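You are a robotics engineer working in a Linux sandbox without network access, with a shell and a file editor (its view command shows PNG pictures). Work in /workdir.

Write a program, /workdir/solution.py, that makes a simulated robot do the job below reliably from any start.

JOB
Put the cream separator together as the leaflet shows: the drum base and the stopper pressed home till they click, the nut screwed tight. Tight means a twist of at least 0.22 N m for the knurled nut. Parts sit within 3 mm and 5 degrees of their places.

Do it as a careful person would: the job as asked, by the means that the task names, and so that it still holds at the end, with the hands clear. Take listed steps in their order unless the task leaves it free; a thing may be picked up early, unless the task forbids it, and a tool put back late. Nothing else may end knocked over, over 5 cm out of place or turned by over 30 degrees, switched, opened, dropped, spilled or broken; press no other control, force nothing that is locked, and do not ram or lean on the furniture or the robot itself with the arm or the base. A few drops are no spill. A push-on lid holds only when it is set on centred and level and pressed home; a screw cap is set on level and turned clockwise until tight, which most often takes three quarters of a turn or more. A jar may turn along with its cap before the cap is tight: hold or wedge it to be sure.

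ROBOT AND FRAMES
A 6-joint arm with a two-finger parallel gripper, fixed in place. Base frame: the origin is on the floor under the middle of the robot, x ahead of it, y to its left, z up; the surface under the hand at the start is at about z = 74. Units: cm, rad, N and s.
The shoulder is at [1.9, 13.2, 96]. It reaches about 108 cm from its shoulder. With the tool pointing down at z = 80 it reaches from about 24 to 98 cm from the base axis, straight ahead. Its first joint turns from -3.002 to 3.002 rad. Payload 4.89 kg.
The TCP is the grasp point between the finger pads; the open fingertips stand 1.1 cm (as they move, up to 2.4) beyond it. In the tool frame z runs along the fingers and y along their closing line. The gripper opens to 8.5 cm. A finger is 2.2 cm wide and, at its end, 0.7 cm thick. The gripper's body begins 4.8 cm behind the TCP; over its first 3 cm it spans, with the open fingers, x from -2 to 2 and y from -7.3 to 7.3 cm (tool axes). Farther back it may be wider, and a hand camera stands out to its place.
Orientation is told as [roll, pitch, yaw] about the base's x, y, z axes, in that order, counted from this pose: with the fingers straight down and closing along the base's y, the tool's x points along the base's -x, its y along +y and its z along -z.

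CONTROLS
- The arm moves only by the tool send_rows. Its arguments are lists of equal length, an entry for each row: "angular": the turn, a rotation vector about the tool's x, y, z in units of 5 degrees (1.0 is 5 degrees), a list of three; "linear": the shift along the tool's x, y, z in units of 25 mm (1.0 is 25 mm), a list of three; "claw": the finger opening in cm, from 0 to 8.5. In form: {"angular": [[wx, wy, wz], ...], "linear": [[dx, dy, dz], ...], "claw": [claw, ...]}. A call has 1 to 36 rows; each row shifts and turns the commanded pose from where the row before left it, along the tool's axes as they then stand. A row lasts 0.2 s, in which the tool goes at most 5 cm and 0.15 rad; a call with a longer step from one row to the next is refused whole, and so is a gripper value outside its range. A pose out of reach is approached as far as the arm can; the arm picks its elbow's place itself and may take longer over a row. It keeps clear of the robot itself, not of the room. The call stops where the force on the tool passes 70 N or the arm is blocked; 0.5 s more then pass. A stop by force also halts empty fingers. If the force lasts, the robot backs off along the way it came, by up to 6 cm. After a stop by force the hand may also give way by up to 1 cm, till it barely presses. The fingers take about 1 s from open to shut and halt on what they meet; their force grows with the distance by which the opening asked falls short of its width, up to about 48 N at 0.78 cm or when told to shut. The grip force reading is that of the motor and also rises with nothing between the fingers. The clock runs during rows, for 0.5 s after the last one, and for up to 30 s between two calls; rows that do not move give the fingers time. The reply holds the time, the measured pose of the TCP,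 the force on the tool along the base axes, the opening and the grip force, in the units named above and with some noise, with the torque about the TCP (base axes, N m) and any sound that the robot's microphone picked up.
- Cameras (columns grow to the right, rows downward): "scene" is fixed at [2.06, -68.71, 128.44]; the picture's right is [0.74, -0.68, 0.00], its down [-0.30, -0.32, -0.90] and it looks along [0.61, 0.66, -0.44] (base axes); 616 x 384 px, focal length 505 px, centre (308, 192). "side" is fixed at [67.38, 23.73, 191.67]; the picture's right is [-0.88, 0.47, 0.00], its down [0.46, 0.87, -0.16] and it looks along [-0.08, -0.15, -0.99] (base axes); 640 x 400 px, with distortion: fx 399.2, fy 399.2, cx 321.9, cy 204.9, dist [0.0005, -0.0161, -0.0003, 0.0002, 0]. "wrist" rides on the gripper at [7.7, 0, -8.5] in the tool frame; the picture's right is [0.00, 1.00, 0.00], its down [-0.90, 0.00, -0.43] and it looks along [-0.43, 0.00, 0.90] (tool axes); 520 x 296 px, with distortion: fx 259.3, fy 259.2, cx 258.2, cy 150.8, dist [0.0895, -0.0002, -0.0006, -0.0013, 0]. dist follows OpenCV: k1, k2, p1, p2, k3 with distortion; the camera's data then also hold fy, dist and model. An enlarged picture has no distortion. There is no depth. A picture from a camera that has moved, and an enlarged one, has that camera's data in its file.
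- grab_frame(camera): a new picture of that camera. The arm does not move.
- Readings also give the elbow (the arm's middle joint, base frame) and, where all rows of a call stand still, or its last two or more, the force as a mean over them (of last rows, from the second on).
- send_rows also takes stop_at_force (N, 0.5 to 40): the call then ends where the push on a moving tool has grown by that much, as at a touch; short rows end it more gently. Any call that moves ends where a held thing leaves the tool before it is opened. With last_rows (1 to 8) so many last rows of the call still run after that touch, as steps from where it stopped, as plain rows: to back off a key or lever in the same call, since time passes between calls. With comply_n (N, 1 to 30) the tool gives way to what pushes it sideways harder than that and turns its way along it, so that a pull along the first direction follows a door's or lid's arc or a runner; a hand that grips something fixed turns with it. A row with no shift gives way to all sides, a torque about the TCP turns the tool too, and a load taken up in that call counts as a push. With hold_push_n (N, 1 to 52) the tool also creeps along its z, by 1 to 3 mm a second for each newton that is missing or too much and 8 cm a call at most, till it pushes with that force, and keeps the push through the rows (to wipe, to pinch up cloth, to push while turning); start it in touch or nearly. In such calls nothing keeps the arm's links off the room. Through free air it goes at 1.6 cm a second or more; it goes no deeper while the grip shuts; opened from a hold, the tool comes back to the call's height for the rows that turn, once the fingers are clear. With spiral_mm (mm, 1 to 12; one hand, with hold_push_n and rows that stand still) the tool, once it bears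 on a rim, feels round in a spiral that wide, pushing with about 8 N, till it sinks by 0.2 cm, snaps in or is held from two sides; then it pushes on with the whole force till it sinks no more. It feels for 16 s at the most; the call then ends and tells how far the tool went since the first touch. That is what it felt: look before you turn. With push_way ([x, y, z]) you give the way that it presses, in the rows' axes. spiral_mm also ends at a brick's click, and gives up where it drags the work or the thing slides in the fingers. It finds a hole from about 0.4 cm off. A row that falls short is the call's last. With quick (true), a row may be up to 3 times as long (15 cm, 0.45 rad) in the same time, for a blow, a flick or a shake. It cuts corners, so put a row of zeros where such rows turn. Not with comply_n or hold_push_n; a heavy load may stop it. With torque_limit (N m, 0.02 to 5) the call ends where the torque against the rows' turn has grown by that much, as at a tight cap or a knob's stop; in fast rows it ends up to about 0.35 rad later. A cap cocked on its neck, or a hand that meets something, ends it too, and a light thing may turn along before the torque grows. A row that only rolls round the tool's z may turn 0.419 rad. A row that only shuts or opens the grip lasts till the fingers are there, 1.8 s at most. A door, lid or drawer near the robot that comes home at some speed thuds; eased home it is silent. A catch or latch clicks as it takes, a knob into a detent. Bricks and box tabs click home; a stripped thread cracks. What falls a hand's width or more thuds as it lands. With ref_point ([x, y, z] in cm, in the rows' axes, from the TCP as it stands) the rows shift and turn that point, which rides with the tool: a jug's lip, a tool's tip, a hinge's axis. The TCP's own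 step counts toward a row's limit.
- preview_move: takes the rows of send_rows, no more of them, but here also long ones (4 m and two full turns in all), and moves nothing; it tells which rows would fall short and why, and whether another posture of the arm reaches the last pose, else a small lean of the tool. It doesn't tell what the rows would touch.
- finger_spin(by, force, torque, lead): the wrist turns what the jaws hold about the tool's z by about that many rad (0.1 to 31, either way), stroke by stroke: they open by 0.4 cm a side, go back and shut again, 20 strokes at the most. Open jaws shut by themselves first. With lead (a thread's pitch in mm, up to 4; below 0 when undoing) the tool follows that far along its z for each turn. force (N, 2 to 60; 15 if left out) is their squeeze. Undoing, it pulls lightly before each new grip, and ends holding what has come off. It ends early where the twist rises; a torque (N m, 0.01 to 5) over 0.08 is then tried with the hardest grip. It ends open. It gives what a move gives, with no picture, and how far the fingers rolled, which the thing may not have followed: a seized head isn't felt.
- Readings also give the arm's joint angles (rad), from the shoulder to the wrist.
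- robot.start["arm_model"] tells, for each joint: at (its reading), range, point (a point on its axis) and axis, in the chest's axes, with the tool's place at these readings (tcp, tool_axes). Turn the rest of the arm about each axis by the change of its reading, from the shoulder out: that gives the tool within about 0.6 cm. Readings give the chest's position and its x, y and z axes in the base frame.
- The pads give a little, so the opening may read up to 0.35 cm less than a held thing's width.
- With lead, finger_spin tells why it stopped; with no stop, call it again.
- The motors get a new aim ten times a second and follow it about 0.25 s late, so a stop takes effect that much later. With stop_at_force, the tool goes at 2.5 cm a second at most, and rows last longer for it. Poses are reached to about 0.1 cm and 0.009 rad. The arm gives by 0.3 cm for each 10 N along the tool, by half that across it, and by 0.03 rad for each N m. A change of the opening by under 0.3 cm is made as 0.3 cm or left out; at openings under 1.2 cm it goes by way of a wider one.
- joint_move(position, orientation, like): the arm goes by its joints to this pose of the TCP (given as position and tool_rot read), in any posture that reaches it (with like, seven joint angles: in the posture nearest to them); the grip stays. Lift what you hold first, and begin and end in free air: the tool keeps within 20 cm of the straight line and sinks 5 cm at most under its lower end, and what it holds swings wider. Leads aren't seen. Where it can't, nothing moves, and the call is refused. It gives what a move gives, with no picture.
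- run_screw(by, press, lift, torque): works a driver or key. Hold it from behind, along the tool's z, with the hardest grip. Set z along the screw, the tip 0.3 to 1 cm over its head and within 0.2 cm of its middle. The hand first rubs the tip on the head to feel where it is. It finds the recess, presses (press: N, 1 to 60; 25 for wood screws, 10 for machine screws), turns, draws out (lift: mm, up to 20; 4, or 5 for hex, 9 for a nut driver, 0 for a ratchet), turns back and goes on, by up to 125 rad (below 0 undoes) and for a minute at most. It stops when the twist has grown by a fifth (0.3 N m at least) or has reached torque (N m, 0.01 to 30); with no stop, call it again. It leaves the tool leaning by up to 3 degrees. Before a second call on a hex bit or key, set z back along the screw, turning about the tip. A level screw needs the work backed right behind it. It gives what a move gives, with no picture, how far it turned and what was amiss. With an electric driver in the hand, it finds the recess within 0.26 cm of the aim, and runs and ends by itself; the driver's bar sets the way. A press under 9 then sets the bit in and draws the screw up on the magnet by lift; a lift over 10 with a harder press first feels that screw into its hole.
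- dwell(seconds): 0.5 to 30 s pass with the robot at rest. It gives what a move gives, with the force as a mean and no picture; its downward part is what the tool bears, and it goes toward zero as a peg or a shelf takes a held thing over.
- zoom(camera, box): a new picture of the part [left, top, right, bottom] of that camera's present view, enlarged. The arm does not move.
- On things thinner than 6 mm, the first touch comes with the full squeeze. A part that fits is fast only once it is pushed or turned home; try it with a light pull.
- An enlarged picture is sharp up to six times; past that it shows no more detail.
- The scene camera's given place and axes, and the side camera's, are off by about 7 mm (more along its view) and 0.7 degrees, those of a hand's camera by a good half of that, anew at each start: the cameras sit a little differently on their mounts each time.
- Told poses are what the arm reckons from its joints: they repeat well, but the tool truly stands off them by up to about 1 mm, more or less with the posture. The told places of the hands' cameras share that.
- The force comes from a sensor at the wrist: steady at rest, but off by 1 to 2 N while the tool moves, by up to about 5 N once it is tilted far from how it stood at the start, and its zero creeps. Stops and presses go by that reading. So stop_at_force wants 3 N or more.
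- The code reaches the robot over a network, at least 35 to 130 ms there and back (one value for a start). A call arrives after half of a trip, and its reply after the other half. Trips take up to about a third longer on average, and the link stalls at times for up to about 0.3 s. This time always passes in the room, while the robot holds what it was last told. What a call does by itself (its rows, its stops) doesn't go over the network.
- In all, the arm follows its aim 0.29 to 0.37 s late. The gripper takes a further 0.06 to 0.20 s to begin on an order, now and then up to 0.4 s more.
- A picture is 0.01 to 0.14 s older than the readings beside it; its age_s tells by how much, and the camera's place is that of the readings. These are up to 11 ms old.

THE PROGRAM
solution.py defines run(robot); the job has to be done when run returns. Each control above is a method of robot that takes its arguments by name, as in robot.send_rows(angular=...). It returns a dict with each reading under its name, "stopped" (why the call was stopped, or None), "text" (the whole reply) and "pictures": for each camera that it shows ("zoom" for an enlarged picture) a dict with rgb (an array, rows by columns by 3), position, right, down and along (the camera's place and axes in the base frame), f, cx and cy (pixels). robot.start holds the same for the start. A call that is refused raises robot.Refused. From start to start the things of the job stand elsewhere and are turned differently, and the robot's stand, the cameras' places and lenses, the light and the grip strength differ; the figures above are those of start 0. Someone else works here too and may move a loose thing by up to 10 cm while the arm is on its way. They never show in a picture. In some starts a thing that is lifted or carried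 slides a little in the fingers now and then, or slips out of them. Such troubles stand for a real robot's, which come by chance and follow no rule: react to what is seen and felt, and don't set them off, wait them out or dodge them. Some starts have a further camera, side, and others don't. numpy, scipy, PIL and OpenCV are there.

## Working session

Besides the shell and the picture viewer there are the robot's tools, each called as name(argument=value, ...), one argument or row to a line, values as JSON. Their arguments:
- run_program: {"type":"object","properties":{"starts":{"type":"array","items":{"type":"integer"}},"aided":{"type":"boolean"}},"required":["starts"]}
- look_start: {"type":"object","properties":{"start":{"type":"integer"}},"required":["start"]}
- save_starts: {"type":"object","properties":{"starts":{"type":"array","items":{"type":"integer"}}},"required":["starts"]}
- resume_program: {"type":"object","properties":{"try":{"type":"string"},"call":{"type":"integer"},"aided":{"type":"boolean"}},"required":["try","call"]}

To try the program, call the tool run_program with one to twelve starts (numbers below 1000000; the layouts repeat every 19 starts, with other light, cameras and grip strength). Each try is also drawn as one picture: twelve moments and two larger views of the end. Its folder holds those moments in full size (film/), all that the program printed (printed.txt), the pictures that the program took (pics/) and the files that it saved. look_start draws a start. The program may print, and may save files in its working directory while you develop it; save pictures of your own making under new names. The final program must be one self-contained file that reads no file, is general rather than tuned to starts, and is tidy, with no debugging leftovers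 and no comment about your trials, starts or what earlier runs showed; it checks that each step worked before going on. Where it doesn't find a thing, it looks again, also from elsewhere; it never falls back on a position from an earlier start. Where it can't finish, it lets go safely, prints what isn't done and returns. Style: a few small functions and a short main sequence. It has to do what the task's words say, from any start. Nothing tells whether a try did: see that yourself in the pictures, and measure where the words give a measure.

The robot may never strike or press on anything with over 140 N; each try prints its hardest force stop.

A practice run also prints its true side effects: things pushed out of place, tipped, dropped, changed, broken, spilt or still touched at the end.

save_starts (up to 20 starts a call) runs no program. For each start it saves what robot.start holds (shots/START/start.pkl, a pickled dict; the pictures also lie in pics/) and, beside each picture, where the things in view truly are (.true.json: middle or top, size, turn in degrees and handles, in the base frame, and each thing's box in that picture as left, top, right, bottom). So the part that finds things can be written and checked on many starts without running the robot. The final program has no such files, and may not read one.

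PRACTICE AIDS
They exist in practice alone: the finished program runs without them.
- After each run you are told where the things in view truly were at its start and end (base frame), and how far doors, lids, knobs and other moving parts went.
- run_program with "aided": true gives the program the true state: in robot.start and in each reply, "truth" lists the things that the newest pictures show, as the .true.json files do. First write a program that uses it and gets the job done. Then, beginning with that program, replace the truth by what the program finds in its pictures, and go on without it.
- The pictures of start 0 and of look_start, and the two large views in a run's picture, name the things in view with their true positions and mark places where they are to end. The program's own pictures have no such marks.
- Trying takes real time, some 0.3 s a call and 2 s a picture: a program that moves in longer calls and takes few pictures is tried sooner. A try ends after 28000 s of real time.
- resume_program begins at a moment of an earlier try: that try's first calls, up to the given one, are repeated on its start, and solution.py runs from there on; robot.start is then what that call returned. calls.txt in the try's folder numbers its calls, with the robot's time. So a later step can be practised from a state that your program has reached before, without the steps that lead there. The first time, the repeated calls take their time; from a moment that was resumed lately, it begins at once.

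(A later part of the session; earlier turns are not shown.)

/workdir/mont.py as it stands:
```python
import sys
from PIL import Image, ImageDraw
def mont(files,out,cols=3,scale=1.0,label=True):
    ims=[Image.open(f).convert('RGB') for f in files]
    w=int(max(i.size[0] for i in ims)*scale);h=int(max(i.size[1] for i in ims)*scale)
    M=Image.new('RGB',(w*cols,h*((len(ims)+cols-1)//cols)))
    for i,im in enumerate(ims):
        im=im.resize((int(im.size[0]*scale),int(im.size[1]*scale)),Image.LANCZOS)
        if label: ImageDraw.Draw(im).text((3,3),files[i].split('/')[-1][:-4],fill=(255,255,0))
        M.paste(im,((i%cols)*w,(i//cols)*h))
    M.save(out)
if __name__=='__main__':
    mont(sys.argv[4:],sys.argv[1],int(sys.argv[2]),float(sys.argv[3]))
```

View /workdir/pics/a.png

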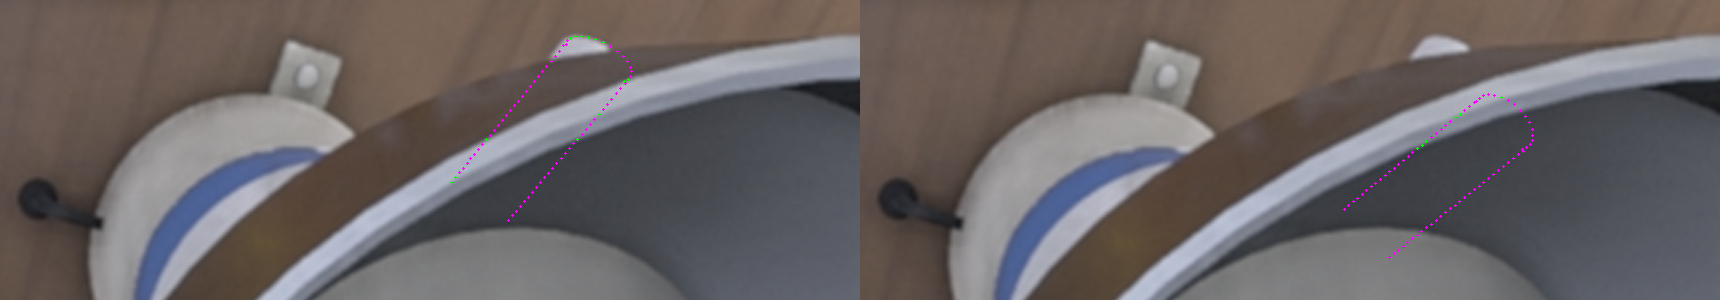

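```bash
cd /workdir && for s in 7 8 11 12; do echo == $s; grep -B4 -A3 "not in its place" runs/026_start$s/notes.txt | cut -c1-130 | head -44; done; tail -22 runs/026_start12/notes.txt | grep -v "Going\|trouble" | cut -c1-130
```

```text
== 7
#13 hold cone disc 0.72 d [-0.02, 0.02, -0.01] rot [0.2, -0.1, -0.0]
   lowered 0.02 [t281 F[1.4, -0.1, 0.4] w5.63  ]
#15 inspect cone disc 0.55 d [0.02, 0.02, 0.13] rot [-0.2, 0.1, 0.0]
#17 inspect cone disc 0.55 d [0.02, 0.02, 0.13] rot [-0.2, 0.1, 0.0]
The cone disc is not in its place yet.
#18 sight cone disc 0.85 d [0.02, 0.01, 0.04] rot [-0.0, -0.0, -0.0]
#19 hold cone disc 0.80 d [0.02, 0.08, 0.04] rot [0.8, -0.5, -0.0]
#20 hold cone disc 0.77 d [-0.01, -0.03, 0.04] rot [-0.4, 0.1, -0.0]
   lowered 0.11 [t325 F[0.6, -1.0, 0.5] w5.71  ]
#22 inspect cone disc 0.64 d [0.04, 0.0, 0.43] rot [-0.3, 0.1, -0.0]
The cone disc is not in its place yet.
Going over it again, as there is no room to take the cone disc.
   trouble [t335 F[-1.8, -0.5, 1.8] w6.84  ]
#24 inspect cone disc 0.83 d [0.01, 0.03, 0.47] rot [0.0, 0.4, -0.0]
== 8
#8 hold sealing ring 0.83 d [-0.03, 0.03, 0.01] rot [-0.9, -0.7, 0.0]
   ring -0.26 [t240 F[-0.1, 0.9, 1.3] w0.41  ]
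#10 inspect sealing ring 0.32 d [-0.14, 0.16, 0.25] rot [1.8, 0.8, 0.0]
#12 inspect sealing ring 0.53 d [-0.14, 0.13, 0.65] rot [4.7, 2.9, -0.0]
The sealing ring is not in its place yet.
Going over it again, as the sealing ring is not to be seen.
   trouble [t387 F[1.4, -0.6, -1.6] w1.21  ]
#14 inspect sealing ring 0.39 d [-0.14, 0.11, 0.2] rot [0.1, -1.7, 0.0]
#16 inspect sealing ring 0.57 d [-0.13, 0.09, 0.49] rot [5.4, 6.1, 0.1]
   tamp 0.03 [t415 F[1.3, -2.9, 0.6] w1.80  ]
#18 inspect sealing ring 0.54 d [-0.08, 0.06, 0.02] rot [-0.3, -0.1, 0.0]
#20 inspect sealing ring 0.36 d [-0.1, 0.05, 0.15] rot [3.7, 2.6, 0.0]
The sealing ring is not in its place yet.
Going over it again, as the sealing ring is not to be seen.
   trouble [t558 F[1.4, -0.6, -1.8] w1.80  ]
#22 inspect sealing ring 0.63 d [-0.03, 0.03, -0.17] rot [-1.8, 1.1, 0.0]
--
#62 hold top disc 0.68 d [0.0, -0.0, -0.01] rot [-0.4, -0.1, -0.0]
   lowered -0.03 [t862 F[0.7, 0.5, 0.1] w5.76  ]
#64 inspect top disc 0.49 d [-0.01, 0.02, -0.03] rot [0.0, 1.8, 0.0]
#66 inspect top disc 0.49 d [-0.01, 0.02, -0.03] rot [0.0, 1.8, 0.0]
The top disc is not in its place yet.
Going over it again, as the top disc is not to be seen.
   trouble [t1007 F[1.4, -0.3, -2.0] w6.89  ]
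#68 inspect top disc 0.65 d [-0.03, 0.02, -0.04] rot [-0.1, 2.1, 0.0]
== 11
#62 hold skim milk spout 0.87 d [0.13, -0.31, 0.06] rot [0.1, -0.4, 3.5]
#63 hold skim milk spout 0.84 d [0.11, -0.06, -0.02] rot [-0.6, -0.4, -0.0]
   lowered 0.24 [t826 F[0.5, -0.2, 0.5] w0.44 23: touch; the commanded pose now lies on the row' ]
#65 inspect skim milk spout 0.76 d [0.12, 0.01, -0.01] rot [0.1, -0.2, 1.5]
The skim milk spout is not in its place yet.
#66 sight skim milk spout 0.84 d [-0.05, -0.03, 0.04] rot [-0.0, 0.0, -1.5]
#67 hold skim milk spout 0.84 d [-0.09, 0.24, 0.05] rot [-0.4, 0.7, -0.0]
#68 hold skim milk spout 0.88 d [-0.0, 0.04, 0.0] rot [0.1, 0.0, -2.3]
== 12
#48 hold top disc 0.79 d [0.0, 0.01, 0.0] rot [0.0, -0.1, -0.0]
   lowered 0.07 [t548 F[0.1, 0.3, 0.5] w5.76  ]
#50 inspect top disc 0.50 d [-0.05, -0.01, -0.01] rot [0.3, 0.6, 0.0]
#52 inspect top disc 0.50 d [-0.05, -0.01, -0.01] rot [0.3, 0.6, 0.0]
The top disc is not in its place yet.
Going over it again, as the top disc is not to be seen.
   trouble [t700 F[-0.5, 0.1, 1.1] w6.93  ]
#54 inspect top disc 0.74 d [-0.06, -0.02, 0.07] rot [0.5, 0.5, 0.0]
--
#74 hold skim milk spout 0.87 d [0.1, -0.03, 0.02] rot [-0.2, 0.1, -3.4]
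   lowered 0.18 [t1035 F[-0.3, 0.0, 4.5] w0.48  ]
#76 inspect skim milk spout 0.53 d [-0.02, -0.02, -0.05] rot [-0.1, 0.3, 0.7]
#78 inspect skim milk spout 0.52 d [-0.03, -0.04, -0.02] rot [-0.3, 0.9, 0.7]
The skim milk spout is not in its place yet.
Going over it again, as the skim milk spout is not to be seen.
   trouble [t1188 F[-0.8, 0.0, 1.8] w1.61  ]
#80 inspect skim milk spout 0.76 d [0.1, -0.04, 0.07] rot [0.2, -0.1, 1.2]
#100 inspect float 0.68 d [0.06, -0.03, -0.0] rot [-0.5, -0.1, -0.0]
#101 sight milk bowl 0.98 d [-0.05, 0.06, 0.09] rot [-0.0, -0.0, -0.0]
#102 hold milk bowl 0.99 d [-0.09, -0.15, -0.06] rot [-0.0, 0.3, -0.0]
#103 hold milk bowl 0.87 d [0.02, -0.01, -0.05] rot [0.0, 0.1, -0.0]
   lowered 0.16 [t1388 F[-0.8, -0.1, 1.0] w0.44  ]
#105 inspect milk bowl 0.79 d [0.02, -0.09, -0.05] rot [-0.1, 0.2, 0.0]
#106 sight stopper 0.00 d [0.0, 0.0, 0.0] rot [0.0, 0.0, 0.0]
#107 sight stopper 0.00 d [0.0, 0.0, 0.0] rot [0.0, -0.0, -0.0]
#108 sight stopper 0.00 d [0.0, 0.0, 0.0] rot [0.0, 0.0, -0.0]
#109 sight stopper 0.00 d [0.0, 0.0, 0.0] rot [0.0, 0.0, -0.0]
#110 sight stopper 0.00 d [0.0, 0.0, 0.0] rot [-0.0, 0.0, 0.0]
Stopped, as the stopper could not be put in place. Not put on: stopper.
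```

```bash
cd /workdir && a=runs/026_start7; b=runs/026_start8; c=runs/026_start12; python3 mont.py pics/a.png 4 0.9 $a/d014.jpg $a/d015.jpg $b/d011.jpg $b/d012.jpg $b/d017.jpg $b/d018.jpg $b/d063.jpg $b/d064.jpg $c/d049.jpg $c/d050.jpg $c/d075.jpg $c/d076.jpg $c/d106.jpg
```

```text
(no output)
```

View /workdir/pics/a.png

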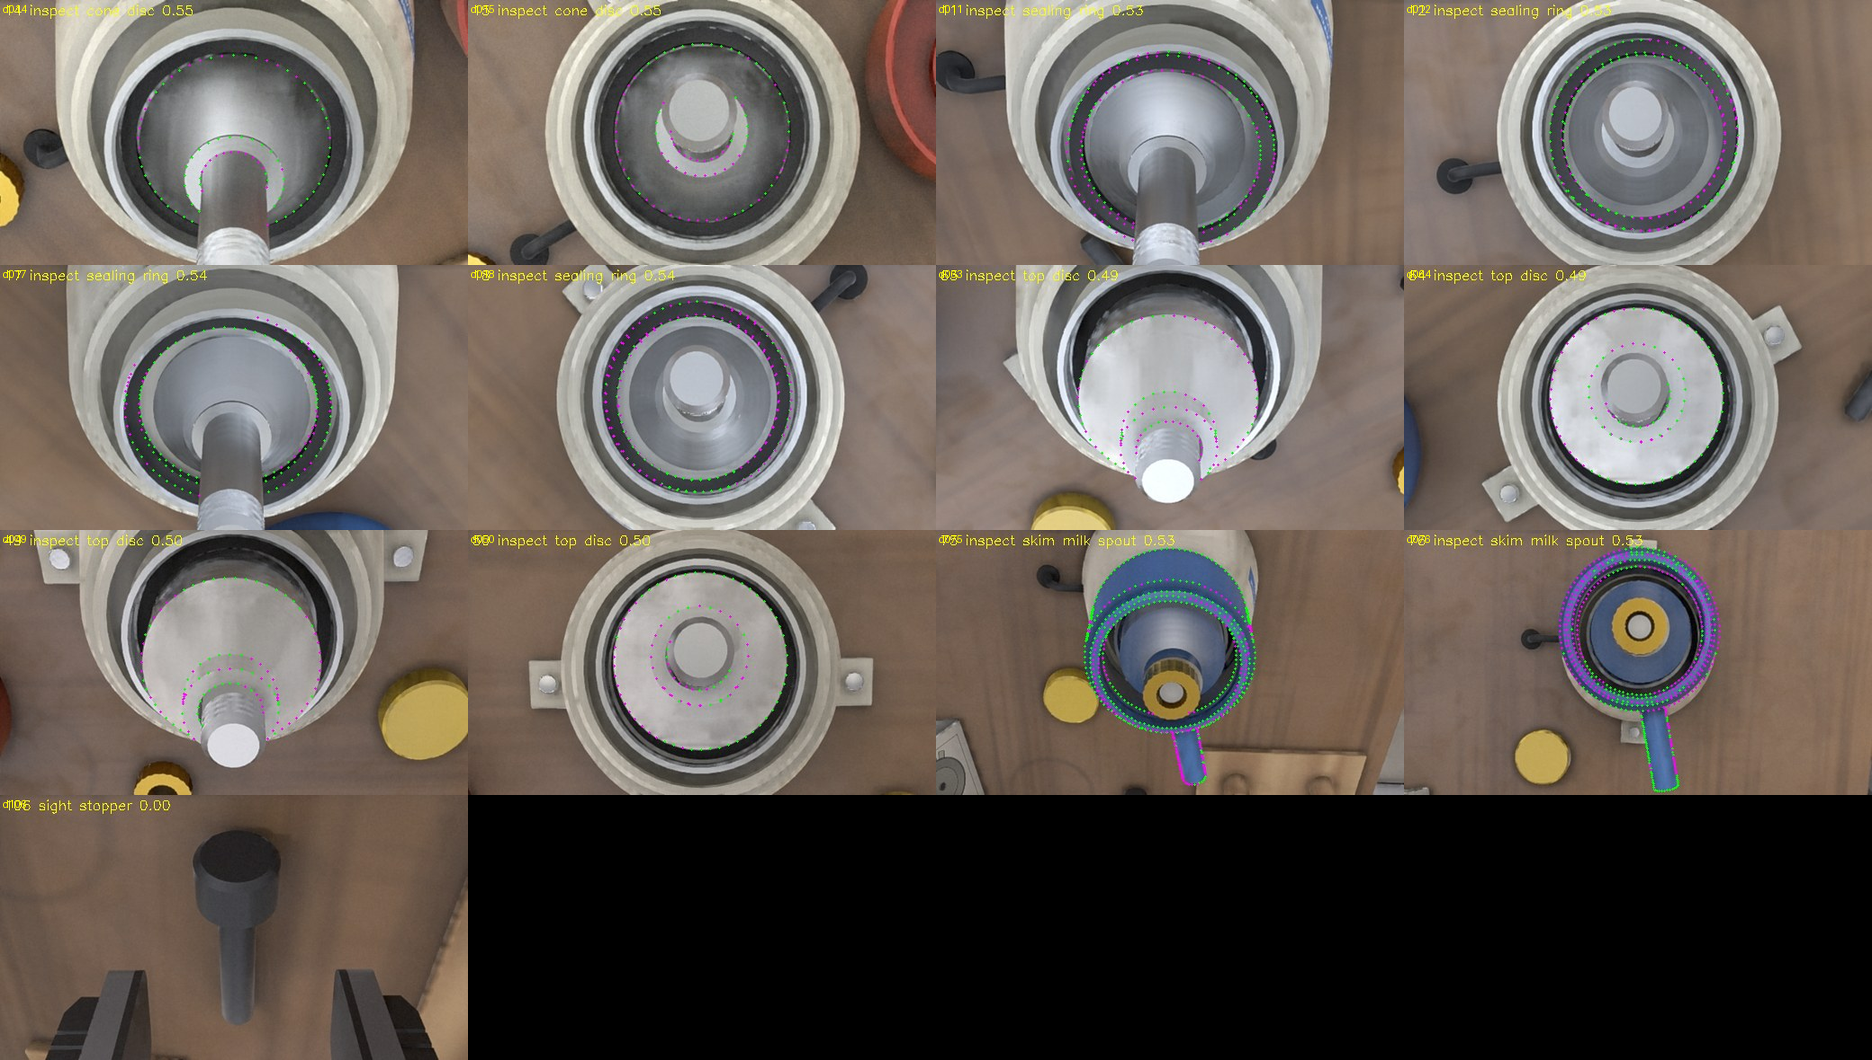

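```bash
cd /workdir && wc -l src/*.py && cat src/a_arm.py src/b_eye.py
```

```text
  188 src/a_arm.py
  158 src/b_eye.py
  135 src/c_shapes.py
  127 src/d_fit.py
  130 src/e_find.py
  126 src/f_plan.py
  401 src/g_job.py
 1265 total
"""Assembles the cream separator. Units: cm, rad, N. Poses are 4x4 matrices in the base frame."""
import itertools
from collections import namedtuple
from types import SimpleNamespace

import cv2
import numpy as np
from scipy.spatial.transform import Rotation

UP = np.array([0.0, 0.0, 1.0])
FINGERS_DOWN = np.diag([-1.0, 1.0, -1.0, 1.0])


class Trouble(Exception):
    """A step did not work out."""


# ---------------------------------------------------------------- geometry

def pose(at=(0, 0, 0), yaw=0.0, pitch=0.0, roll=0.0):
    T = np.eye(4)
    T[:3, :3] = Rotation.from_euler("xyz", [roll, pitch, yaw]).as_matrix()
    T[:3, 3] = at
    return T


def tool_pose(at, yaw=0.0, pitch=0.0, roll=0.0):
    return pose(at, yaw, pitch, roll) @ FINGERS_DOWN


def nudge(step):
    """The pose for a shift (first three numbers) and a rotation vector (last three)."""
    T = pose(step[:3])
    T[:3, :3] = Rotation.from_rotvec(step[3:]).as_matrix()
    return T


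def twist(T):
    return np.r_[T[:3, 3], Rotation.from_matrix(T[:3, :3]).as_rotvec()]


def shifted(T, by):
    return pose(by) @ T


def raised(T, by):
    return shifted(T, by * UP)


def drawn_back(T, by):
    return T @ pose((0, 0, -by))


def apply(T, points):
    return np.asarray(points, float) @ T[:3, :3].T + T[:3, 3]


def inverse(T):
    return np.linalg.inv(T)


def unit(v):
    return v / np.maximum(np.linalg.norm(v, axis=-1, keepdims=True), 1e-12)


def wrap(angle):
    return (angle + np.pi) % (2 * np.pi) - np.pi


def lean(T):
    """Angle between a pose's z axis and the vertical."""
    return np.arccos(np.clip(T[2, 2], -1, 1))


def heading(T):
    return np.arctan2(T[1, 0], T[0, 0])


def apart(A, B):
    """Horizontal distance between two poses."""
    return np.linalg.norm(A[:2, 3] - B[:2, 3])


def tip_reach(width):
    """How far the fingertips stand beyond the TCP at this opening."""
    return np.interp(width, [0, 1.2, 2.5, 4, 5.5, 7, 8.5], [2.41, 2.45, 2.41, 2.27, 2.03, 1.66, 1.1])


# ---------------------------------------------------------------- arm

class Arm:
    FLANGE, WRIST_LINK, SIDESTEP, UPPER, FORE = 24.2, 10.0, 13.4, 42.5, 39.2

    def __init__(self, robot):
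        self.robot = robot
        self.shoulder = np.add(robot.start["chest position"], robot.start["arm_model"]["point"][0])
        self.claw = min(robot.start["width"], 8.5)
        self.heard = ""
        self.read(robot.start)
        self.aim = self.T

    def read(self, reply):
        roll, pitch, yaw = reply["tool_rot"]
        self.T = tool_pose(reply["position"], yaw, pitch, roll)
        self.width = reply["width"]
        self.force = np.array(reply.get("mean force", reply["force"]), float)
        self.reply = reply
        self.heard += reply["text"]
        return reply

    def posture(self, T):
        """Where the arm's joints stand for a tool pose, and whether it is in easy reach."""
        x, y, z, at = T[:3].T
        wrist = at - self.FLANGE * z
        off = wrist - self.shoulder
        radius = np.hypot(*off[:2])
        swing = np.arctan2(off[1], off[0]) - np.arcsin(min(self.SIDESTEP / radius, 1))
        ahead, left = np.array([np.cos(swing), np.sin(swing), 0]), np.array([-np.sin(swing), np.cos(swing), 0])
        link = unit(np.cross(z, left))
        knuckle = wrist - self.WRIST_LINK * link
        span = knuckle - self.SIDESTEP * left - self.shoulder
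        length = np.linalg.norm(span)
        rise = np.arctan2(span[2], span @ ahead) + np.arccos(
            np.clip((self.UPPER ** 2 + length ** 2 - self.FORE ** 2) / (2 * self.UPPER * length), -1, 1))
        spin = np.arctan2(y @ link, -x @ link)
        return SimpleNamespace(
            swing=swing, spin=spin, stretch=length,
            chain=[self.shoulder + self.UPPER * (np.cos(rise) * ahead + np.sin(rise) * UP), self.shoulder + span, knuckle, wrist],
            ok=18 < length < self.UPPER + self.FORE - 1 and span @ ahead > 12 and abs(spin) < 2.9 and abs(z @ left) < 0.9)

    def angles(self, T):
        """Yaw, pitch and roll of a tool pose, with the yaw counted within the wrist's travel."""
        roll, pitch, yaw = Rotation.from_matrix((T @ FINGERS_DOWN)[:3, :3]).as_euler("xyz")
        stand = self.posture(T)
        return np.array([stand.swing - stand.spin + wrap(yaw - stand.swing + stand.spin), pitch, roll])

    def way(self, A, B, step, swing=0.13):
        """Evenly spaced poses from A (left out) to B."""
        a, b = np.r_[A[:3, 3], self.angles(A)], np.r_[B[:3, 3], self.angles(B)]
        count = int(np.ceil(max(np.linalg.norm((b - a)[:3]) / step, np.abs((b - a)[3:]).sum() / swing, 1)))
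        return [tool_pose(q[:3], *q[3:]) for q in np.linspace(a, b, count + 1)[1:]]

    def follow(self, poses, **options):
        """Sends the poses as rows; returns why the arm stopped early, or None."""
        steps = [twist(inverse(A) @ B) for A, B in zip([self.aim] + poses, poses)]
        for first in range(0, len(steps), 36):
            batch = np.array(steps[first:first + 36])
            reply = self.read(self.robot.send_rows(
                linear=(batch[:, :3] / 2.5).tolist(), angular=(np.degrees(batch[:, 3:]) / 5).tolist(),
                claw=[float(self.claw)] * len(batch), **options))
            if reply["stopped"]:
                self.aim = self.T
                return reply["stopped"]
        self.aim = self.T if "hold_push_n" in options else poses[-1]
        return None

    def move(self, *goals, step=4.0):
        """Goes through the goals in free air and comes to rest. Tells whether it ended right at the last one."""
        poses = [self.aim]
        for goal in goals:
            poses += self.way(poses[-1], goal, step) + [goal]
        stopped = self.follow(poses[1:] + [goals[-1]])
        if stopped:
            raise Trouble("the arm was stopped on its way: " + stopped)
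        error = twist(inverse(self.aim) @ self.T)
        close = np.linalg.norm(error[:3]) < 0.09 and np.linalg.norm(error[3:]) < 0.008
        self.aim = self.aim @ nudge(error * (0.3 if close else 1))
        return close

    def settle(self, *goals, step=4.0):
        """A move that takes out its remaining error."""
        self.move(*goals, step=step) or self.move(goals[-1]) or self.move(goals[-1])

    def feel(self, goal, force=5.0, step=0.5):
        """Goes toward the goal until something is touched; tells whether it was."""
        return bool(self.follow(self.way(self.aim, goal, step) + [goal] * 2, stop_at_force=force))

    def press(self, force, rows=8, **options):
        """Pushes straight down with this force for a while."""
        return self.follow([self.aim] * rows, hold_push_n=force, push_way=(-self.aim[2, :3]).tolist(), **options)

    def grip(self, claw):
        self.claw = float(np.clip(claw, 0, 8.5))
        self.follow([self.aim])
        return self.width

    def rest(self, seconds=0.6):
        self.read(self.robot.dwell(seconds=seconds))


# ---------------------------------------------------------------- camera

class View:
    """An undistorted picture of the wrist camera."""

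    def __init__(self, picture, eye):
        self.eye, self.rgb, self.f = eye, picture["rgb"], picture["f"]
        self.centre = np.array([picture["cx"], picture["cy"]]) - 0.5
        self.told = camera_pose(picture)
        self.tool, self.width = eye.arm.T, eye.arm.width
        smooth = cv2.GaussianBlur(np.sqrt(self.rgb.astype(np.float32) / 255), (0, 0), 0.8)
        self.gradient = [cv2.Sobel(smooth, cv2.CV_32F, *order) / 8 for order in ((1, 0), (0, 1))]
        self.cache = {}

    @property
    def T(self):
        return self.told @ self.eye.correction

    def project(self, points):
        local = apply(inverse(self.T), points)
        return local[..., :2] / np.maximum(local[..., 2:], 1e-3) * self.f + self.centre

    def pixels_per_cm(self, point):
        return self.f / np.linalg.norm(point - self.T[:3, 3])

    def inside(self, uv, margin=2):
        return np.all((uv > margin) & (uv < np.array(self.rgb.shape[1::-1]) - 1 - margin), axis=-1)

    def trace(self, points, tangents):
        """Pixels and picture normals of points on edges."""
        uv = self.project(points)
        along = unit(self.project(points + 0.01 * tangents) - uv)
        return uv, along[..., ::-1] * [1, -1]

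    def contrast(self, uv, normals):
        """Strength of the edge with the given normal at each pixel (rows of pixels, one normal a row)."""
        gx, gy = (cv2.remap(g, uv.astype(np.float32), None, cv2.INTER_LINEAR) for g in self.gradient)
        nx, ny = normals[:, None, :1], normals[:, None, 1:]
        return np.maximum(np.linalg.norm(gx * nx + gy * ny, axis=-1) - np.linalg.norm(gy * nx - gx * ny, axis=-1), 0)

    def edge_offsets(self, uv, normals, reach):
        """How far along each normal the nearest clear edge lies; NaN where there is none."""
        t = np.arange(-reach - 0.5, reach + 0.6, 0.5)
        strength = self.contrast(uv[:, None] + t[:, None] * normals[:, None], normals)
        low, mid, high = strength[:, :-2], strength[:, 1:-1], strength[:, 2:]
        peaks = (mid >= low) & (mid > high) & (mid > 0.006)
        rows, best = np.arange(len(uv)), (peaks * np.sqrt(mid) * (1 - 0.6 * (t[1:-1] / t[-1]) ** 2)).argmax(1)
        low, mid, high = low[rows, best], mid[rows, best], high[rows, best]
        offsets = t[best + 1] + 0.25 * (low - high) / np.minimum(low - 2 * mid + high, -1e-9)
        return np.where(peaks[rows, best], offsets, np.nan)

    def edge_maps(self, slack):
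        """Thin edges sorted into eight directions, each spread over `slack` pixels."""
        if slack not in self.cache:
            gx, gy = self.gradient
            xx, yy, xy = (gx * gx).sum(2), (gy * gy).sum(2), (gx * gy).sum(2)
            angle, size = 0.5 * np.arctan2(2 * xy, xx - yy), np.sqrt(np.hypot(xx - yy, 2 * xy))
            v, u = np.indices(size.shape, dtype=np.float32)
            beside = [cv2.remap(size, u + s * np.cos(angle), v + s * np.sin(angle), cv2.INTER_LINEAR) for s in (-1, 1)]
            strength = np.clip(size / 0.02 - 0.2, 0, 1) * (size >= np.maximum(*beside))
            spread = np.ones((2 * slack + 1,) * 2, np.uint8)
            self.cache[slack] = np.stack([cv2.GaussianBlur(cv2.dilate(
                strength * (np.cos(2 * angle - k * np.pi / 4) > 0.75), spread), (0, 0), 0.7 * slack) for k in range(8)])
            self.cache[slack][:, [0, -1]] = self.cache[slack][:, :, [0, -1]] = 0
        return self.cache[slack]

    def pixels(self, points, shifts):
        """Row and column of the points, for each of the shifts."""
        back = inverse(self.T)
        x, y, z = np.float32(apply(back, points).T[:, None]) + np.float32(back[:3, :3] @ shifts.T)[..., None]
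        return tuple(np.int32(self.f * q / z + (c + 0.5)).clip(0, n - 1) for q, c, n in zip((y, x), self.centre[::-1], self.rgb.shape))

    def edge_scores(self, points, tangents, shifts, step):
        """For each shift (rows) and point (columns), how well an edge there lies on one of the picture."""
        maps = self.edge_maps(max(1, int(round(0.5 * step * self.pixels_per_cm(points.mean(0))))))
        normals = self.trace(points, tangents)[1]
        bins = np.round(np.arctan2(normals[:, 1], normals[:, 0]) * 8 / np.pi).astype(int) % 8
        return maps[(bins, *self.pixels(points, shifts))]

    def tint(self, colour):
        """The pixels of a colour, judged against the wood of the table."""
        if colour not in self.cache:
            red, green, blue = np.log(cv2.GaussianBlur(self.rgb.astype(np.float32), (0, 0), 0.7) + 4).transpose(2, 0, 1)
            warm, sunny = red - green, green - blue
            wood = (warm > 0.09) & (warm < 0.45) & (sunny > 0.01) & (sunny < 0.45)
            light, glow, brown = (v - np.median(v[wood] if wood.mean() > 0.05 else v) for v in (green, red, red - blue))
            grey = (warm > -0.13) & (np.abs(sunny) < 0.23) & ((warm < 0.13) | (brown < -0.15))
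            bluish = (warm < -0.12) & (sunny < -0.2)
            self.cache.update(
                wood=wood, blue=bluish, red=(warm > 0.42) & (sunny < 0.2), yellow=(sunny > 0.45) & (sunny - warm > 0.3),
                pale=grey & (light > -0.25), white=grey & (light > 0.33), dark=(glow < -0.35) & (brown < -0.17) & ~bluish)
        return self.cache[colour]

    def share_of(self, colour, points):
        """The share of the points that show in this colour."""
        uv = self.project(points)
        u, v = np.round(uv[self.inside(uv)]).astype(int).T
        return self.tint(colour)[v, u].sum() / max(len(u), 1)

    def share_round(self, colour, points, reach):
        """The share of this colour in a band round the points' outline, `reach` cm wide."""
        uv = np.int32(self.project(points).clip(-2000, 2000))
        band, outline = np.zeros(self.rgb.shape[:2], np.uint8), cv2.convexHull(uv)
        cv2.polylines(band, [outline], True, 1, int(2 * reach * self.pixels_per_cm(points.mean(0))) + 1)
        cv2.fillPoly(band, [outline], 0)
        return self.tint(colour)[band > 0].sum() / max(band.sum(), 1)

    def behind_fingers(self, points):
        """Which points the gripper hides."""
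        eye, local = apply(inverse(self.tool), self.T[:3, 3]), apply(inverse(self.tool), points)
        hidden = np.zeros(len(points), bool)
        for x in np.linspace(-1.3, 1.3, 6):
            part = (x - eye[0]) / np.minimum(local[:, 0] - eye[0], -1e-6)
            at = eye + part[:, None] * (local - eye)
            back, out = tip_reach(self.width) - at[:, 2], np.abs(at[:, 1]) - self.width / 2
            hidden |= (part < 1) & (back > -0.15) & (out > -0.08) & (out < np.interp(back, [1.2, 1.8, 4, 6], [0.9, 1.7, 2.4, 7]))
        return hidden


def camera_pose(picture):
    T = pose(picture["position"])
    T[:3, :3] = Rotation.from_matrix(np.array([picture["right"], picture["down"], picture["along"]]).T).as_matrix()
    return T


class Eye:
    """The wrist camera, with the correction of its told mounting."""

    def __init__(self, arm):
        self.arm, self.lens = arm, arm.robot.start["pictures"]["wrist"]
        self.size = np.array(self.lens["rgb"].shape[1::-1])
        self.mount = inverse(arm.T) @ camera_pose(self.lens)
        self.correction = np.eye(4)

    def zoom(self, box):
        reply = self.arm.robot.zoom(camera="wrist", box=[int(round(b)) for b in box])
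        return View(reply["pictures"]["zoom"], self)

    def close_up(self, points):
        """The largest sharp picture that holds the points."""
        local = apply(inverse(self.arm.T @ self.mount @ self.correction), points)
        uv = local[:, :2] / np.maximum(local[:, 2:], 1) * self.lens["f"] + [self.lens["cx"], self.lens["cy"]]
        low, high = np.clip(uv.min(0), 0, self.size), np.clip(uv.max(0), 0, self.size)
        span = self.size * np.clip(((high - low) / self.size).max(), 1 / 6, 1)
        corner = np.clip((low + high - span) / 2, 0, self.size - span)
        return self.zoom(np.r_[corner, corner + span])

    def wide(self):
        """The part of the picture that the fingers leave free."""
        return self.zoom(np.r_[0.2, 0, 0.8, 0.6] * np.tile(self.size, 2))

    def aimed(self, target, distance, yaw, slant):
        """The tool pose that puts the target in the middle of the wide picture, seen at a slant from the vertical."""
        sight = self.mount[:3, :3] @ unit(np.array([0, -0.24, 1]))
        T = tool_pose((0, 0, 0), yaw, np.arctan2(-sight[0], sight[2]) - slant)
        return shifted(T, target - apply(T, self.mount[:3, 3] + distance * sight))
```

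```bash
cd /workdir && cat src/c_shapes.py src/d_fit.py
```

```text
# ---------------------------------------------------------------- the parts' shapes

class Shape:
    """A turned part. `outline` lists its section as (radius, height) from the foot; corners marked with a third
    number show as edges: 1 for a circle, 2 for the flank up to the next corner, 3 for both. `wires` are further
    straight edges, and `annex` is a shape that is fixed to it, with its pose."""

    CELL, PAD, SIDES = 0.025, 8, (-1, 1)

    def __init__(self, colour, outline, wires=(), annex=None):
        self.section = np.array([corner[:2] for corner in outline], float)
        marks = [corner[2] if len(corner) > 2 else 0 for corner in outline]
        self.circles = self.section[[m in (1, 3) for m in marks]]
        self.flanks = [self.section[i:i + 2] for i, m in enumerate(marks) if m in (2, 3)]
        self.colour, self.wires, self.annex = colour, wires, annex
        self.radius, self.height = np.abs(self.section).max(0)
        self.middle, self.bound = np.array([0, 0, self.height / 2]), np.hypot(self.radius, self.height / 2)
        self.skin = np.concatenate([ring(r, z, int(6 + 3 * abs(r)))[0] for a, b in zip(self.section, self.section[1:])
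                                    for r, z in np.linspace(a, b, int(np.linalg.norm(b - a) / 0.7) + 3)[1:-1]])
        self.corner = np.array([-self.radius, 0]) - self.PAD
        solid = np.zeros(np.int_((np.array([self.height, 2 * self.radius]) + 2 * self.PAD) / self.CELL), np.uint8)
        for side in self.SIDES:
            cv2.fillPoly(solid, [np.round((self.section * [side, 1] - self.corner) / self.CELL).astype(np.int32)], 1)
        self.field = self.CELL * (cv2.distanceTransform(1 - solid, cv2.DIST_L2, 5) - cv2.distanceTransform(solid, cv2.DIST_L2, 5))

    def section_distance(self, across, height):
        rows, columns = (np.int_((value - low) / self.CELL + 0.5).clip(0, n - 1)
                         for value, low, n in zip((height, across), self.corner[::-1], self.field.shape))
        return self.field[rows, columns]

    def body_distance(self, points):
        return self.section_distance(np.hypot(points[..., 0], points[..., 1]), points[..., 2])

    def distance(self, points):
        """Distance from the part's surface, below zero inside; the points are in the part's frame."""
        gap = self.body_distance(points)
        return np.minimum(gap, self.annex[0].distance(apply(inverse(self.annex[1]), points))) if self.annex else gap

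    def hides(self, points, eye):
        """Which points the part covers, seen from the eye; all in the part's frame."""
        sight = unit(eye - points)
        nearest = ((self.middle - points) * sight).sum(1)
        near = np.linalg.norm(points + np.maximum(nearest, 0)[:, None] * sight - self.middle, axis=1) < self.bound
        steps = np.maximum(nearest[near] - self.bound, 0.12)[:, None] + np.arange(0, 2 * self.bound, 0.1)
        near[near] = (self.distance(points[near, None] + sight[near, None] * steps[..., None]) < -0.06).any(1)
        return near

    def edges(self, eye):
        """Points and tangents of the edges that show from the eye, in the part's frame."""
        lines = [ring(r, z, int(np.clip(20 * r, 28, 90))) for r, z in self.circles]
        lines += [segment(*wire) for wire in self.wires]
        for (r0, z0), (r1, z1) in self.flanks:
            cosine = (r0 + (eye[2] - z0) * (r1 - r0) / (z1 - z0)) / max(np.hypot(*eye[:2]), 1e-6)
            for side in (-1, 1) if abs(cosine) < 0.95 else ():
                angle = np.arctan2(eye[1], eye[0]) + side * np.arccos(cosine)
                lines.append(segment(*[(r * np.cos(angle), r * np.sin(angle), z) for r, z in ((r0, z0), (r1, z1))]))
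        if self.annex:
            annex, T = self.annex
            points, tangents = annex.edges(apply(inverse(T), eye))
            lines.append((apply(T, points), tangents @ T[:3, :3].T))
        points, tangents = (np.concatenate(column) for column in zip(*lines))
        shown = ~self.hides(points, eye)
        return points[shown], tangents[shown]

    def hull(self, margin=0.0):
        """Points round the part, in its frame."""
        points = [ring(r + margin, z, 12)[0] for r, z in self.section]
        return np.concatenate(points + ([apply(self.annex[1], self.annex[0].hull(margin))] if self.annex else []))


class Board(Shape):
    """Something with the same section (x, height) all across its width."""

    SIDES = (1,)

    def __init__(self, outline, width, annex=None):
        super().__init__(None, outline, annex=annex)
        self.half = width / 2
        self.bound = np.hypot(self.bound, self.half)
        self.wires = [((x, -self.half, z), (x, self.half, z)) for x, z in self.circles]
        self.wires += [np.insert(flank, 1, y, axis=1) for flank in self.flanks for y in (-self.half, self.half)]
        self.circles = self.flanks = ()

    def body_distance(self, points):
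        return np.maximum(self.section_distance(points[..., 0], points[..., 2]), np.abs(points[..., 1]) - self.half)


def ring(radius, z, count):
    angle = np.linspace(0, 2 * np.pi, count, endpoint=False)
    return (np.c_[radius * np.cos(angle), radius * np.sin(angle), np.full(count, z)],
            np.c_[-np.sin(angle), np.cos(angle), np.zeros(count)])


def segment(a, b, spacing=0.15):
    a, b = np.array(a, float), np.array(b, float)
    count = int(np.clip(np.linalg.norm(b - a) / spacing, 3, 120))
    return np.linspace(a, b, count + 2)[1:-1], np.tile(unit(b - a), (count, 1))


def spout(colour, shoulder, length):
    pipe = Shape(colour, [(0, 0), (0.9, 0, 2), (0.9, length, 1), (0, length)])
    return Shape(colour, [(5.1, 0), (5.39, 0, 3), (5.39, shoulder, 1), (4.99, shoulder), (4.99, shoulder + 0.6, 1),
                  (4.78, shoulder + 0.79, 1), (4.47, shoulder + 0.79, 1), (4.47, shoulder - 0.2), (4.26, shoulder - 0.4, 1),
                  (4.26, shoulder - 0.6), (5.1, shoulder - 0.6)], annex=(pipe, pose((5.4, 0, shoulder - 1.6), 0, np.radians(96))))


SHAPES = {
    "leaflet": Board([(-7.5, 0), (-7.5, 0.5, 3), (7.5, 26.5, 1), (7.5, 0)], 42),
    "peg board": Board([(-16.3, 0), (-16.3, 0.9, 3), (16.3, 0.9, 1), (16.3, 0)], 16),
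    "peg": Shape(None, [(0, 0), (0.9, 0), (0.9, 4.3), (0, 4.3)]),
    "rack": Board([(-11, 0), (-11, 0.8, 3), (-2.3, 0.8), (-2.3, 1.68, 1), (-1.7, 1.68, 1), (-1.7, 0.8, 2), (1.7, 0.8), (1.7, 1.68, 1),
                   (2.3, 1.68, 1), (2.3, 0.8, 2), (4, 0.8, 1), (4, 0)], 8,
                  (Shape(None, [(0, 0), (1.4, 0), (1.4, 3, 1), (0.6, 3, 1), (0, 3)]), pose((-8.5, 0, 0)))),
    "lugs": Board([(-1.15, 0), (-1.15, 0.35, 3), (1.15, 0.35, 1), (1.15, 0)], 17.5),
    "housing": Shape("pale", [(0, 0), (6.8, 0), (6.75, 1.5), (5.65, 7.4), (5.4, 7.8), (4.99, 7.8), (4.99, 8.47, 1), (4.78, 8.66, 1),
                              (4.47, 8.66, 1), (4.47, 7.8), (0.8, 7.8), (0.8, 8.36, 1), (0.5, 8.36), (0.5, 10), (0.34, 10.16, 1), (0, 10.16)]),
    "drum base": Shape("pale", [(0, 0), (3.8, 0), (3.79, 1.58, 1), (3.59, 1.58, 1), (3.48, 1.35), (3.48, 0.57, 1), (2.6, 0.57), (2.59, 0.76, 1),
                        (1.25, 2.44, 1), (0.9, 2.44, 2), (0.9, 7.67), (0.69, 7.88, 1), (0, 7.88)]),
    "sealing ring": Shape("dark", [(2.94, 0, 1), (3.39, 0, 1), (3.39, 0.35, 1), (2.94, 0.35, 1)]),
    "cone disc": Shape("pale", [(2.7, 0), (2.87, 0.08, 3), (1.4, 2, 1), (0.95, 2, 1), (0.95, 1.75), (1.3, 1.75)]),
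    "top disc": Shape("white", [(2.7, 0), (2.87, 0.05, 3), (1.4, 1.92, 3), (1.4, 2.79, 1), (0.95, 2.79, 1), (0.95, 1.75), (1.3, 1.75)]),
    "hood": Shape("pale", [(3.1, 0), (3.4, 0, 2), (3.39, 2.79, 3), (1.8, 4.9, 3), (1.8, 6, 1), (0.95, 6, 1), (0.95, 4.8), (3.1, 2.5)]),
    "nut": Shape("yellow", [(0.91, 0), (1.68, 0, 3), (1.68, 1.24, 1), (0.91, 1.24, 1)]),
    "skim milk spout": spout("blue", 4.97, 5.9),
    "cream spout": spout("pale", 3.39, 4.42),
    "float chamber": Shape("red", [(0, 0), (5.39, 0, 3), (5.38, 3.79, 1), (5.15, 3.79), (5.05, 3.68, 1), (5.05, 1.32), (2.9, 1.32), (2.9, 1.88, 1),
                            (2.7, 1.88), (2.5, 1.33, 1), (0.48, 1.31, 1), (0, 1.31)]),
    "float": Shape("yellow", [(0, 0), (2.4, 0.12, 3), (2.39, 1.42, 1), (2.24, 1.57, 1), (0, 1.57)]),
    "milk bowl": Shape("pale", [(0, 0), (5, 0), (5.4, 1), (7.99, 3.9), (7.99, 6.99, 1), (7.62, 6.98, 1), (7.62, 4.02, 1), (5.18, 1.2, 1), (1.09, 1.2),
                        (1.09, 2.81, 1), (0.75, 2.82, 1), (0.62, 2.6), (0.62, 0.5), (0, 0.5)]),
    "stopper": Shape("dark", [(0, 0), (0.36, 0, 1), (0.57, 0.2, 3), (0.57, 6.3), (0.94, 6.3, 1), (1.19, 6.55, 3), (1.19, 8.06, 1),
                              (0.99, 8.26, 1), (0, 8.26)]),
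}


# ---------------------------------------------------------------- fitting a shape to pictures

class Thing:
    """Something with a shape at a pose."""

    def __init__(self, name, T, shape=None):
        self.name, self.shape, self.T = name, shape or SHAPES[name], T

    def moved(self, T):
        return Thing(self.name, T, self.shape)

    @property
    def middle(self):
        return apply(self.T, self.shape.middle)

    @property
    def pipe(self):
        return Thing("pipe", self.T @ self.shape.annex[1], self.shape.annex[0])

    def distance(self, points):
        return self.shape.distance(apply(inverse(self.T), points))

    def hides(self, points, eye):
        back = inverse(self.T)
        return self.shape.hides(apply(back, points), apply(back, eye))


def showing(view, points, cover):
    shown = view.inside(view.project(points)) & ~view.behind_fingers(points)
    for other in cover:
        shown[shown] = ~other.hides(points[shown], view.T[:3, 3])
    return shown


def visible_edges(view, thing, cover):
    """Points and tangents of the edges that show in the view. `cover` lists the things that may hide them."""
    points, tangents = thing.shape.edges(apply(inverse(thing.T), view.T[:3, 3]))
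    points, tangents = apply(thing.T, points), tangents @ thing.T[:3, :3].T
    shown = showing(view, points, cover)
    return points[shown], tangents[shown]


def visible_skin(view, thing, cover):
    points = apply(thing.T, thing.shape.skin)
    return points[showing(view, points, [thing, *cover])]


def search(views, thing, spans, step, cover=(), by_colour=False):
    """The best match on a grid of poses round the thing's, and its score. `spans` gives the half ranges along and
    about the base's axes."""
    middle = thing.middle
    edges = [(view, *visible_edges(view, thing, cover)) for view in views]
    edges = [(view, points - middle, tangents) for view, points, tangents in edges if len(points) > 15]
    if not edges:
        return thing, 0.0
    spread = np.concatenate([points for _, points, _ in edges])
    every = len(spread) // 150 + 1
    steps = [step] * 3 + [step / np.percentile(np.linalg.norm(np.cross(spread, axis), axis=1), 80) for axis in np.eye(3)]
    axes = [np.linspace(-span, span, 2 * int(np.ceil(span / s)) + 1) for span, s in zip(spans, steps)]
    shifts, turns = (np.stack(np.meshgrid(*part), -1).reshape(-1, 3) for part in (axes[:3], axes[3:]))
    turns = [nudge(np.r_[middle, turn]) for turn in turns]
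    scores = np.array([np.hstack([view.edge_scores(apply(T, points[::every]), tangents[::every] @ T[:3, :3].T, shifts, step)
                                  for view, points, tangents in edges]).mean(1) for T in turns])
    if by_colour:
        view, skin = views[0], visible_skin(views[0], thing, cover) - middle
        scores *= [0.4 + 0.6 * view.tint(thing.shape.colour)[view.pixels(apply(T, skin), shifts)].sum(1) / max(len(skin), 1) for T in turns]
    turn, shift = np.unravel_index(scores.argmax(), scores.shape)
    return thing.moved(shifted(turns[turn], shifts[shift]) @ shifted(thing.T, -middle)), scores.max()


def fit(views, thing, freedom, cover=(), reaches=(0.14, 0.08, 0.05)):
    """Draws the thing's edges onto the pictures' edges. `freedom` tells how far its pose may be off along and about the
    base's axes. Returns the thing at its new pose and the share of its edges that was found."""
    frame, total, share = pose(thing.middle), np.zeros(6), 0.0
    prior = np.diag(1 / np.maximum(freedom, 1e-6) ** 2)
    for reach in reaches:
        slopes, gaps, slack = [], [], []
        for view in views:
            points, tangents = visible_edges(view, thing, cover)
            if len(points) > 15:
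                scale = view.pixels_per_cm(thing.middle)
                uv, normals = view.trace(points, tangents)
                pull = np.stack([((view.project(points + 0.01 * axis) - uv) * normals).sum(1) / 0.01 for axis in np.eye(3)], 1)
                slopes.append(np.c_[pull, np.cross(points - frame[:3, 3], pull)])
                gaps.append(view.edge_offsets(uv, normals, max(2, round(reach * scale))))
                slack.append(np.full(len(points), max(0.7, 0.4 * reaches[-1] * scale)))
        if not gaps:
            return thing, 0.0
        slopes, gaps, slack = map(np.concatenate, (slopes, gaps, slack))
        found, step = np.isfinite(gaps), np.zeros(6)
        slopes, gaps, slack = slopes[found], gaps[found], slack[found]
        for width in (3, 2, 1, 1, 0.7, 0.7):
            weights = 0.2 / slack ** 2 / (1 + ((gaps - slopes @ step) / (width * slack)) ** 2) ** 2
            step = np.linalg.solve(slopes.T * weights @ slopes + prior, slopes.T * weights @ gaps - prior @ total)
        thing, total = thing.moved(frame @ nudge(step) @ inverse(frame) @ thing.T), total + step
        share = np.sum(np.abs(gaps - slopes @ step) < slack) / len(found)
    return thing, share


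def match(views, guess, spans, step, freedom, cover):
    """Searches and fits. A spout doesn't count as found if its pipe is missing where it should show."""
    seen, share = fit(views, search(views, guess, spans, step, cover)[0], freedom, cover)
    if seen.shape.annex and sum(len(visible_edges(view, seen.pipe, [seen, *cover])[0]) for view in views) > 40:
        share = min(share, 2 * fit(views, seen.pipe, (0.1, 0.1, 0.1, 0, 0, 0), [seen, *cover], (0.15,))[1])
    return seen, share


def calibrate(eye, views, thing):
    """Corrects the camera's mounting so that all views agree on where an upright thing stands; returns the thing."""
    for spans in ((1.2, 1.2, 0.9, 0, 0, 0), (0.2, 0.2, 0.2, 0, 0, 0), (0,) * 6):
        prior = np.c_[np.diag([0.02 / 0.5] * 3 + [0.02 / 0.008] * 3), np.zeros((6, 3))]
        rows, wanted = [prior], [-prior[:, :6] @ twist(eye.correction)]
        for view in views:
            seen, share = fit([view], search([view], thing, spans, 0.12)[0], (1, 1, 1, 0, 0, 0))
            if share > 0.5:
                mark, expected = (apply(inverse(view.T) @ T, (0, 0, 8.6)) for T in (seen.T, thing.T))
                trust = np.eye(3) - 0.75 * np.outer(unit(mark), unit(mark))
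                rows.append(trust @ np.c_[np.eye(3), np.cross(np.eye(3), mark).T, -view.T[:3, :3].T])
                wanted.append(trust @ (expected - mark))
        if len(rows) < 5:
            raise Trouble(f"the {thing.name} is not to be made out from close by")
        step = np.linalg.lstsq(np.concatenate(rows), np.concatenate(wanted), rcond=None)[0]
        note("calibrate", len(rows) - 1, step, np.abs(np.concatenate(rows) @ step - np.concatenate(wanted))[6:].max())
        eye.correction, thing = eye.correction @ nudge(step[:6]), thing.moved(shifted(thing.T, step[6:]))
    return thing
```

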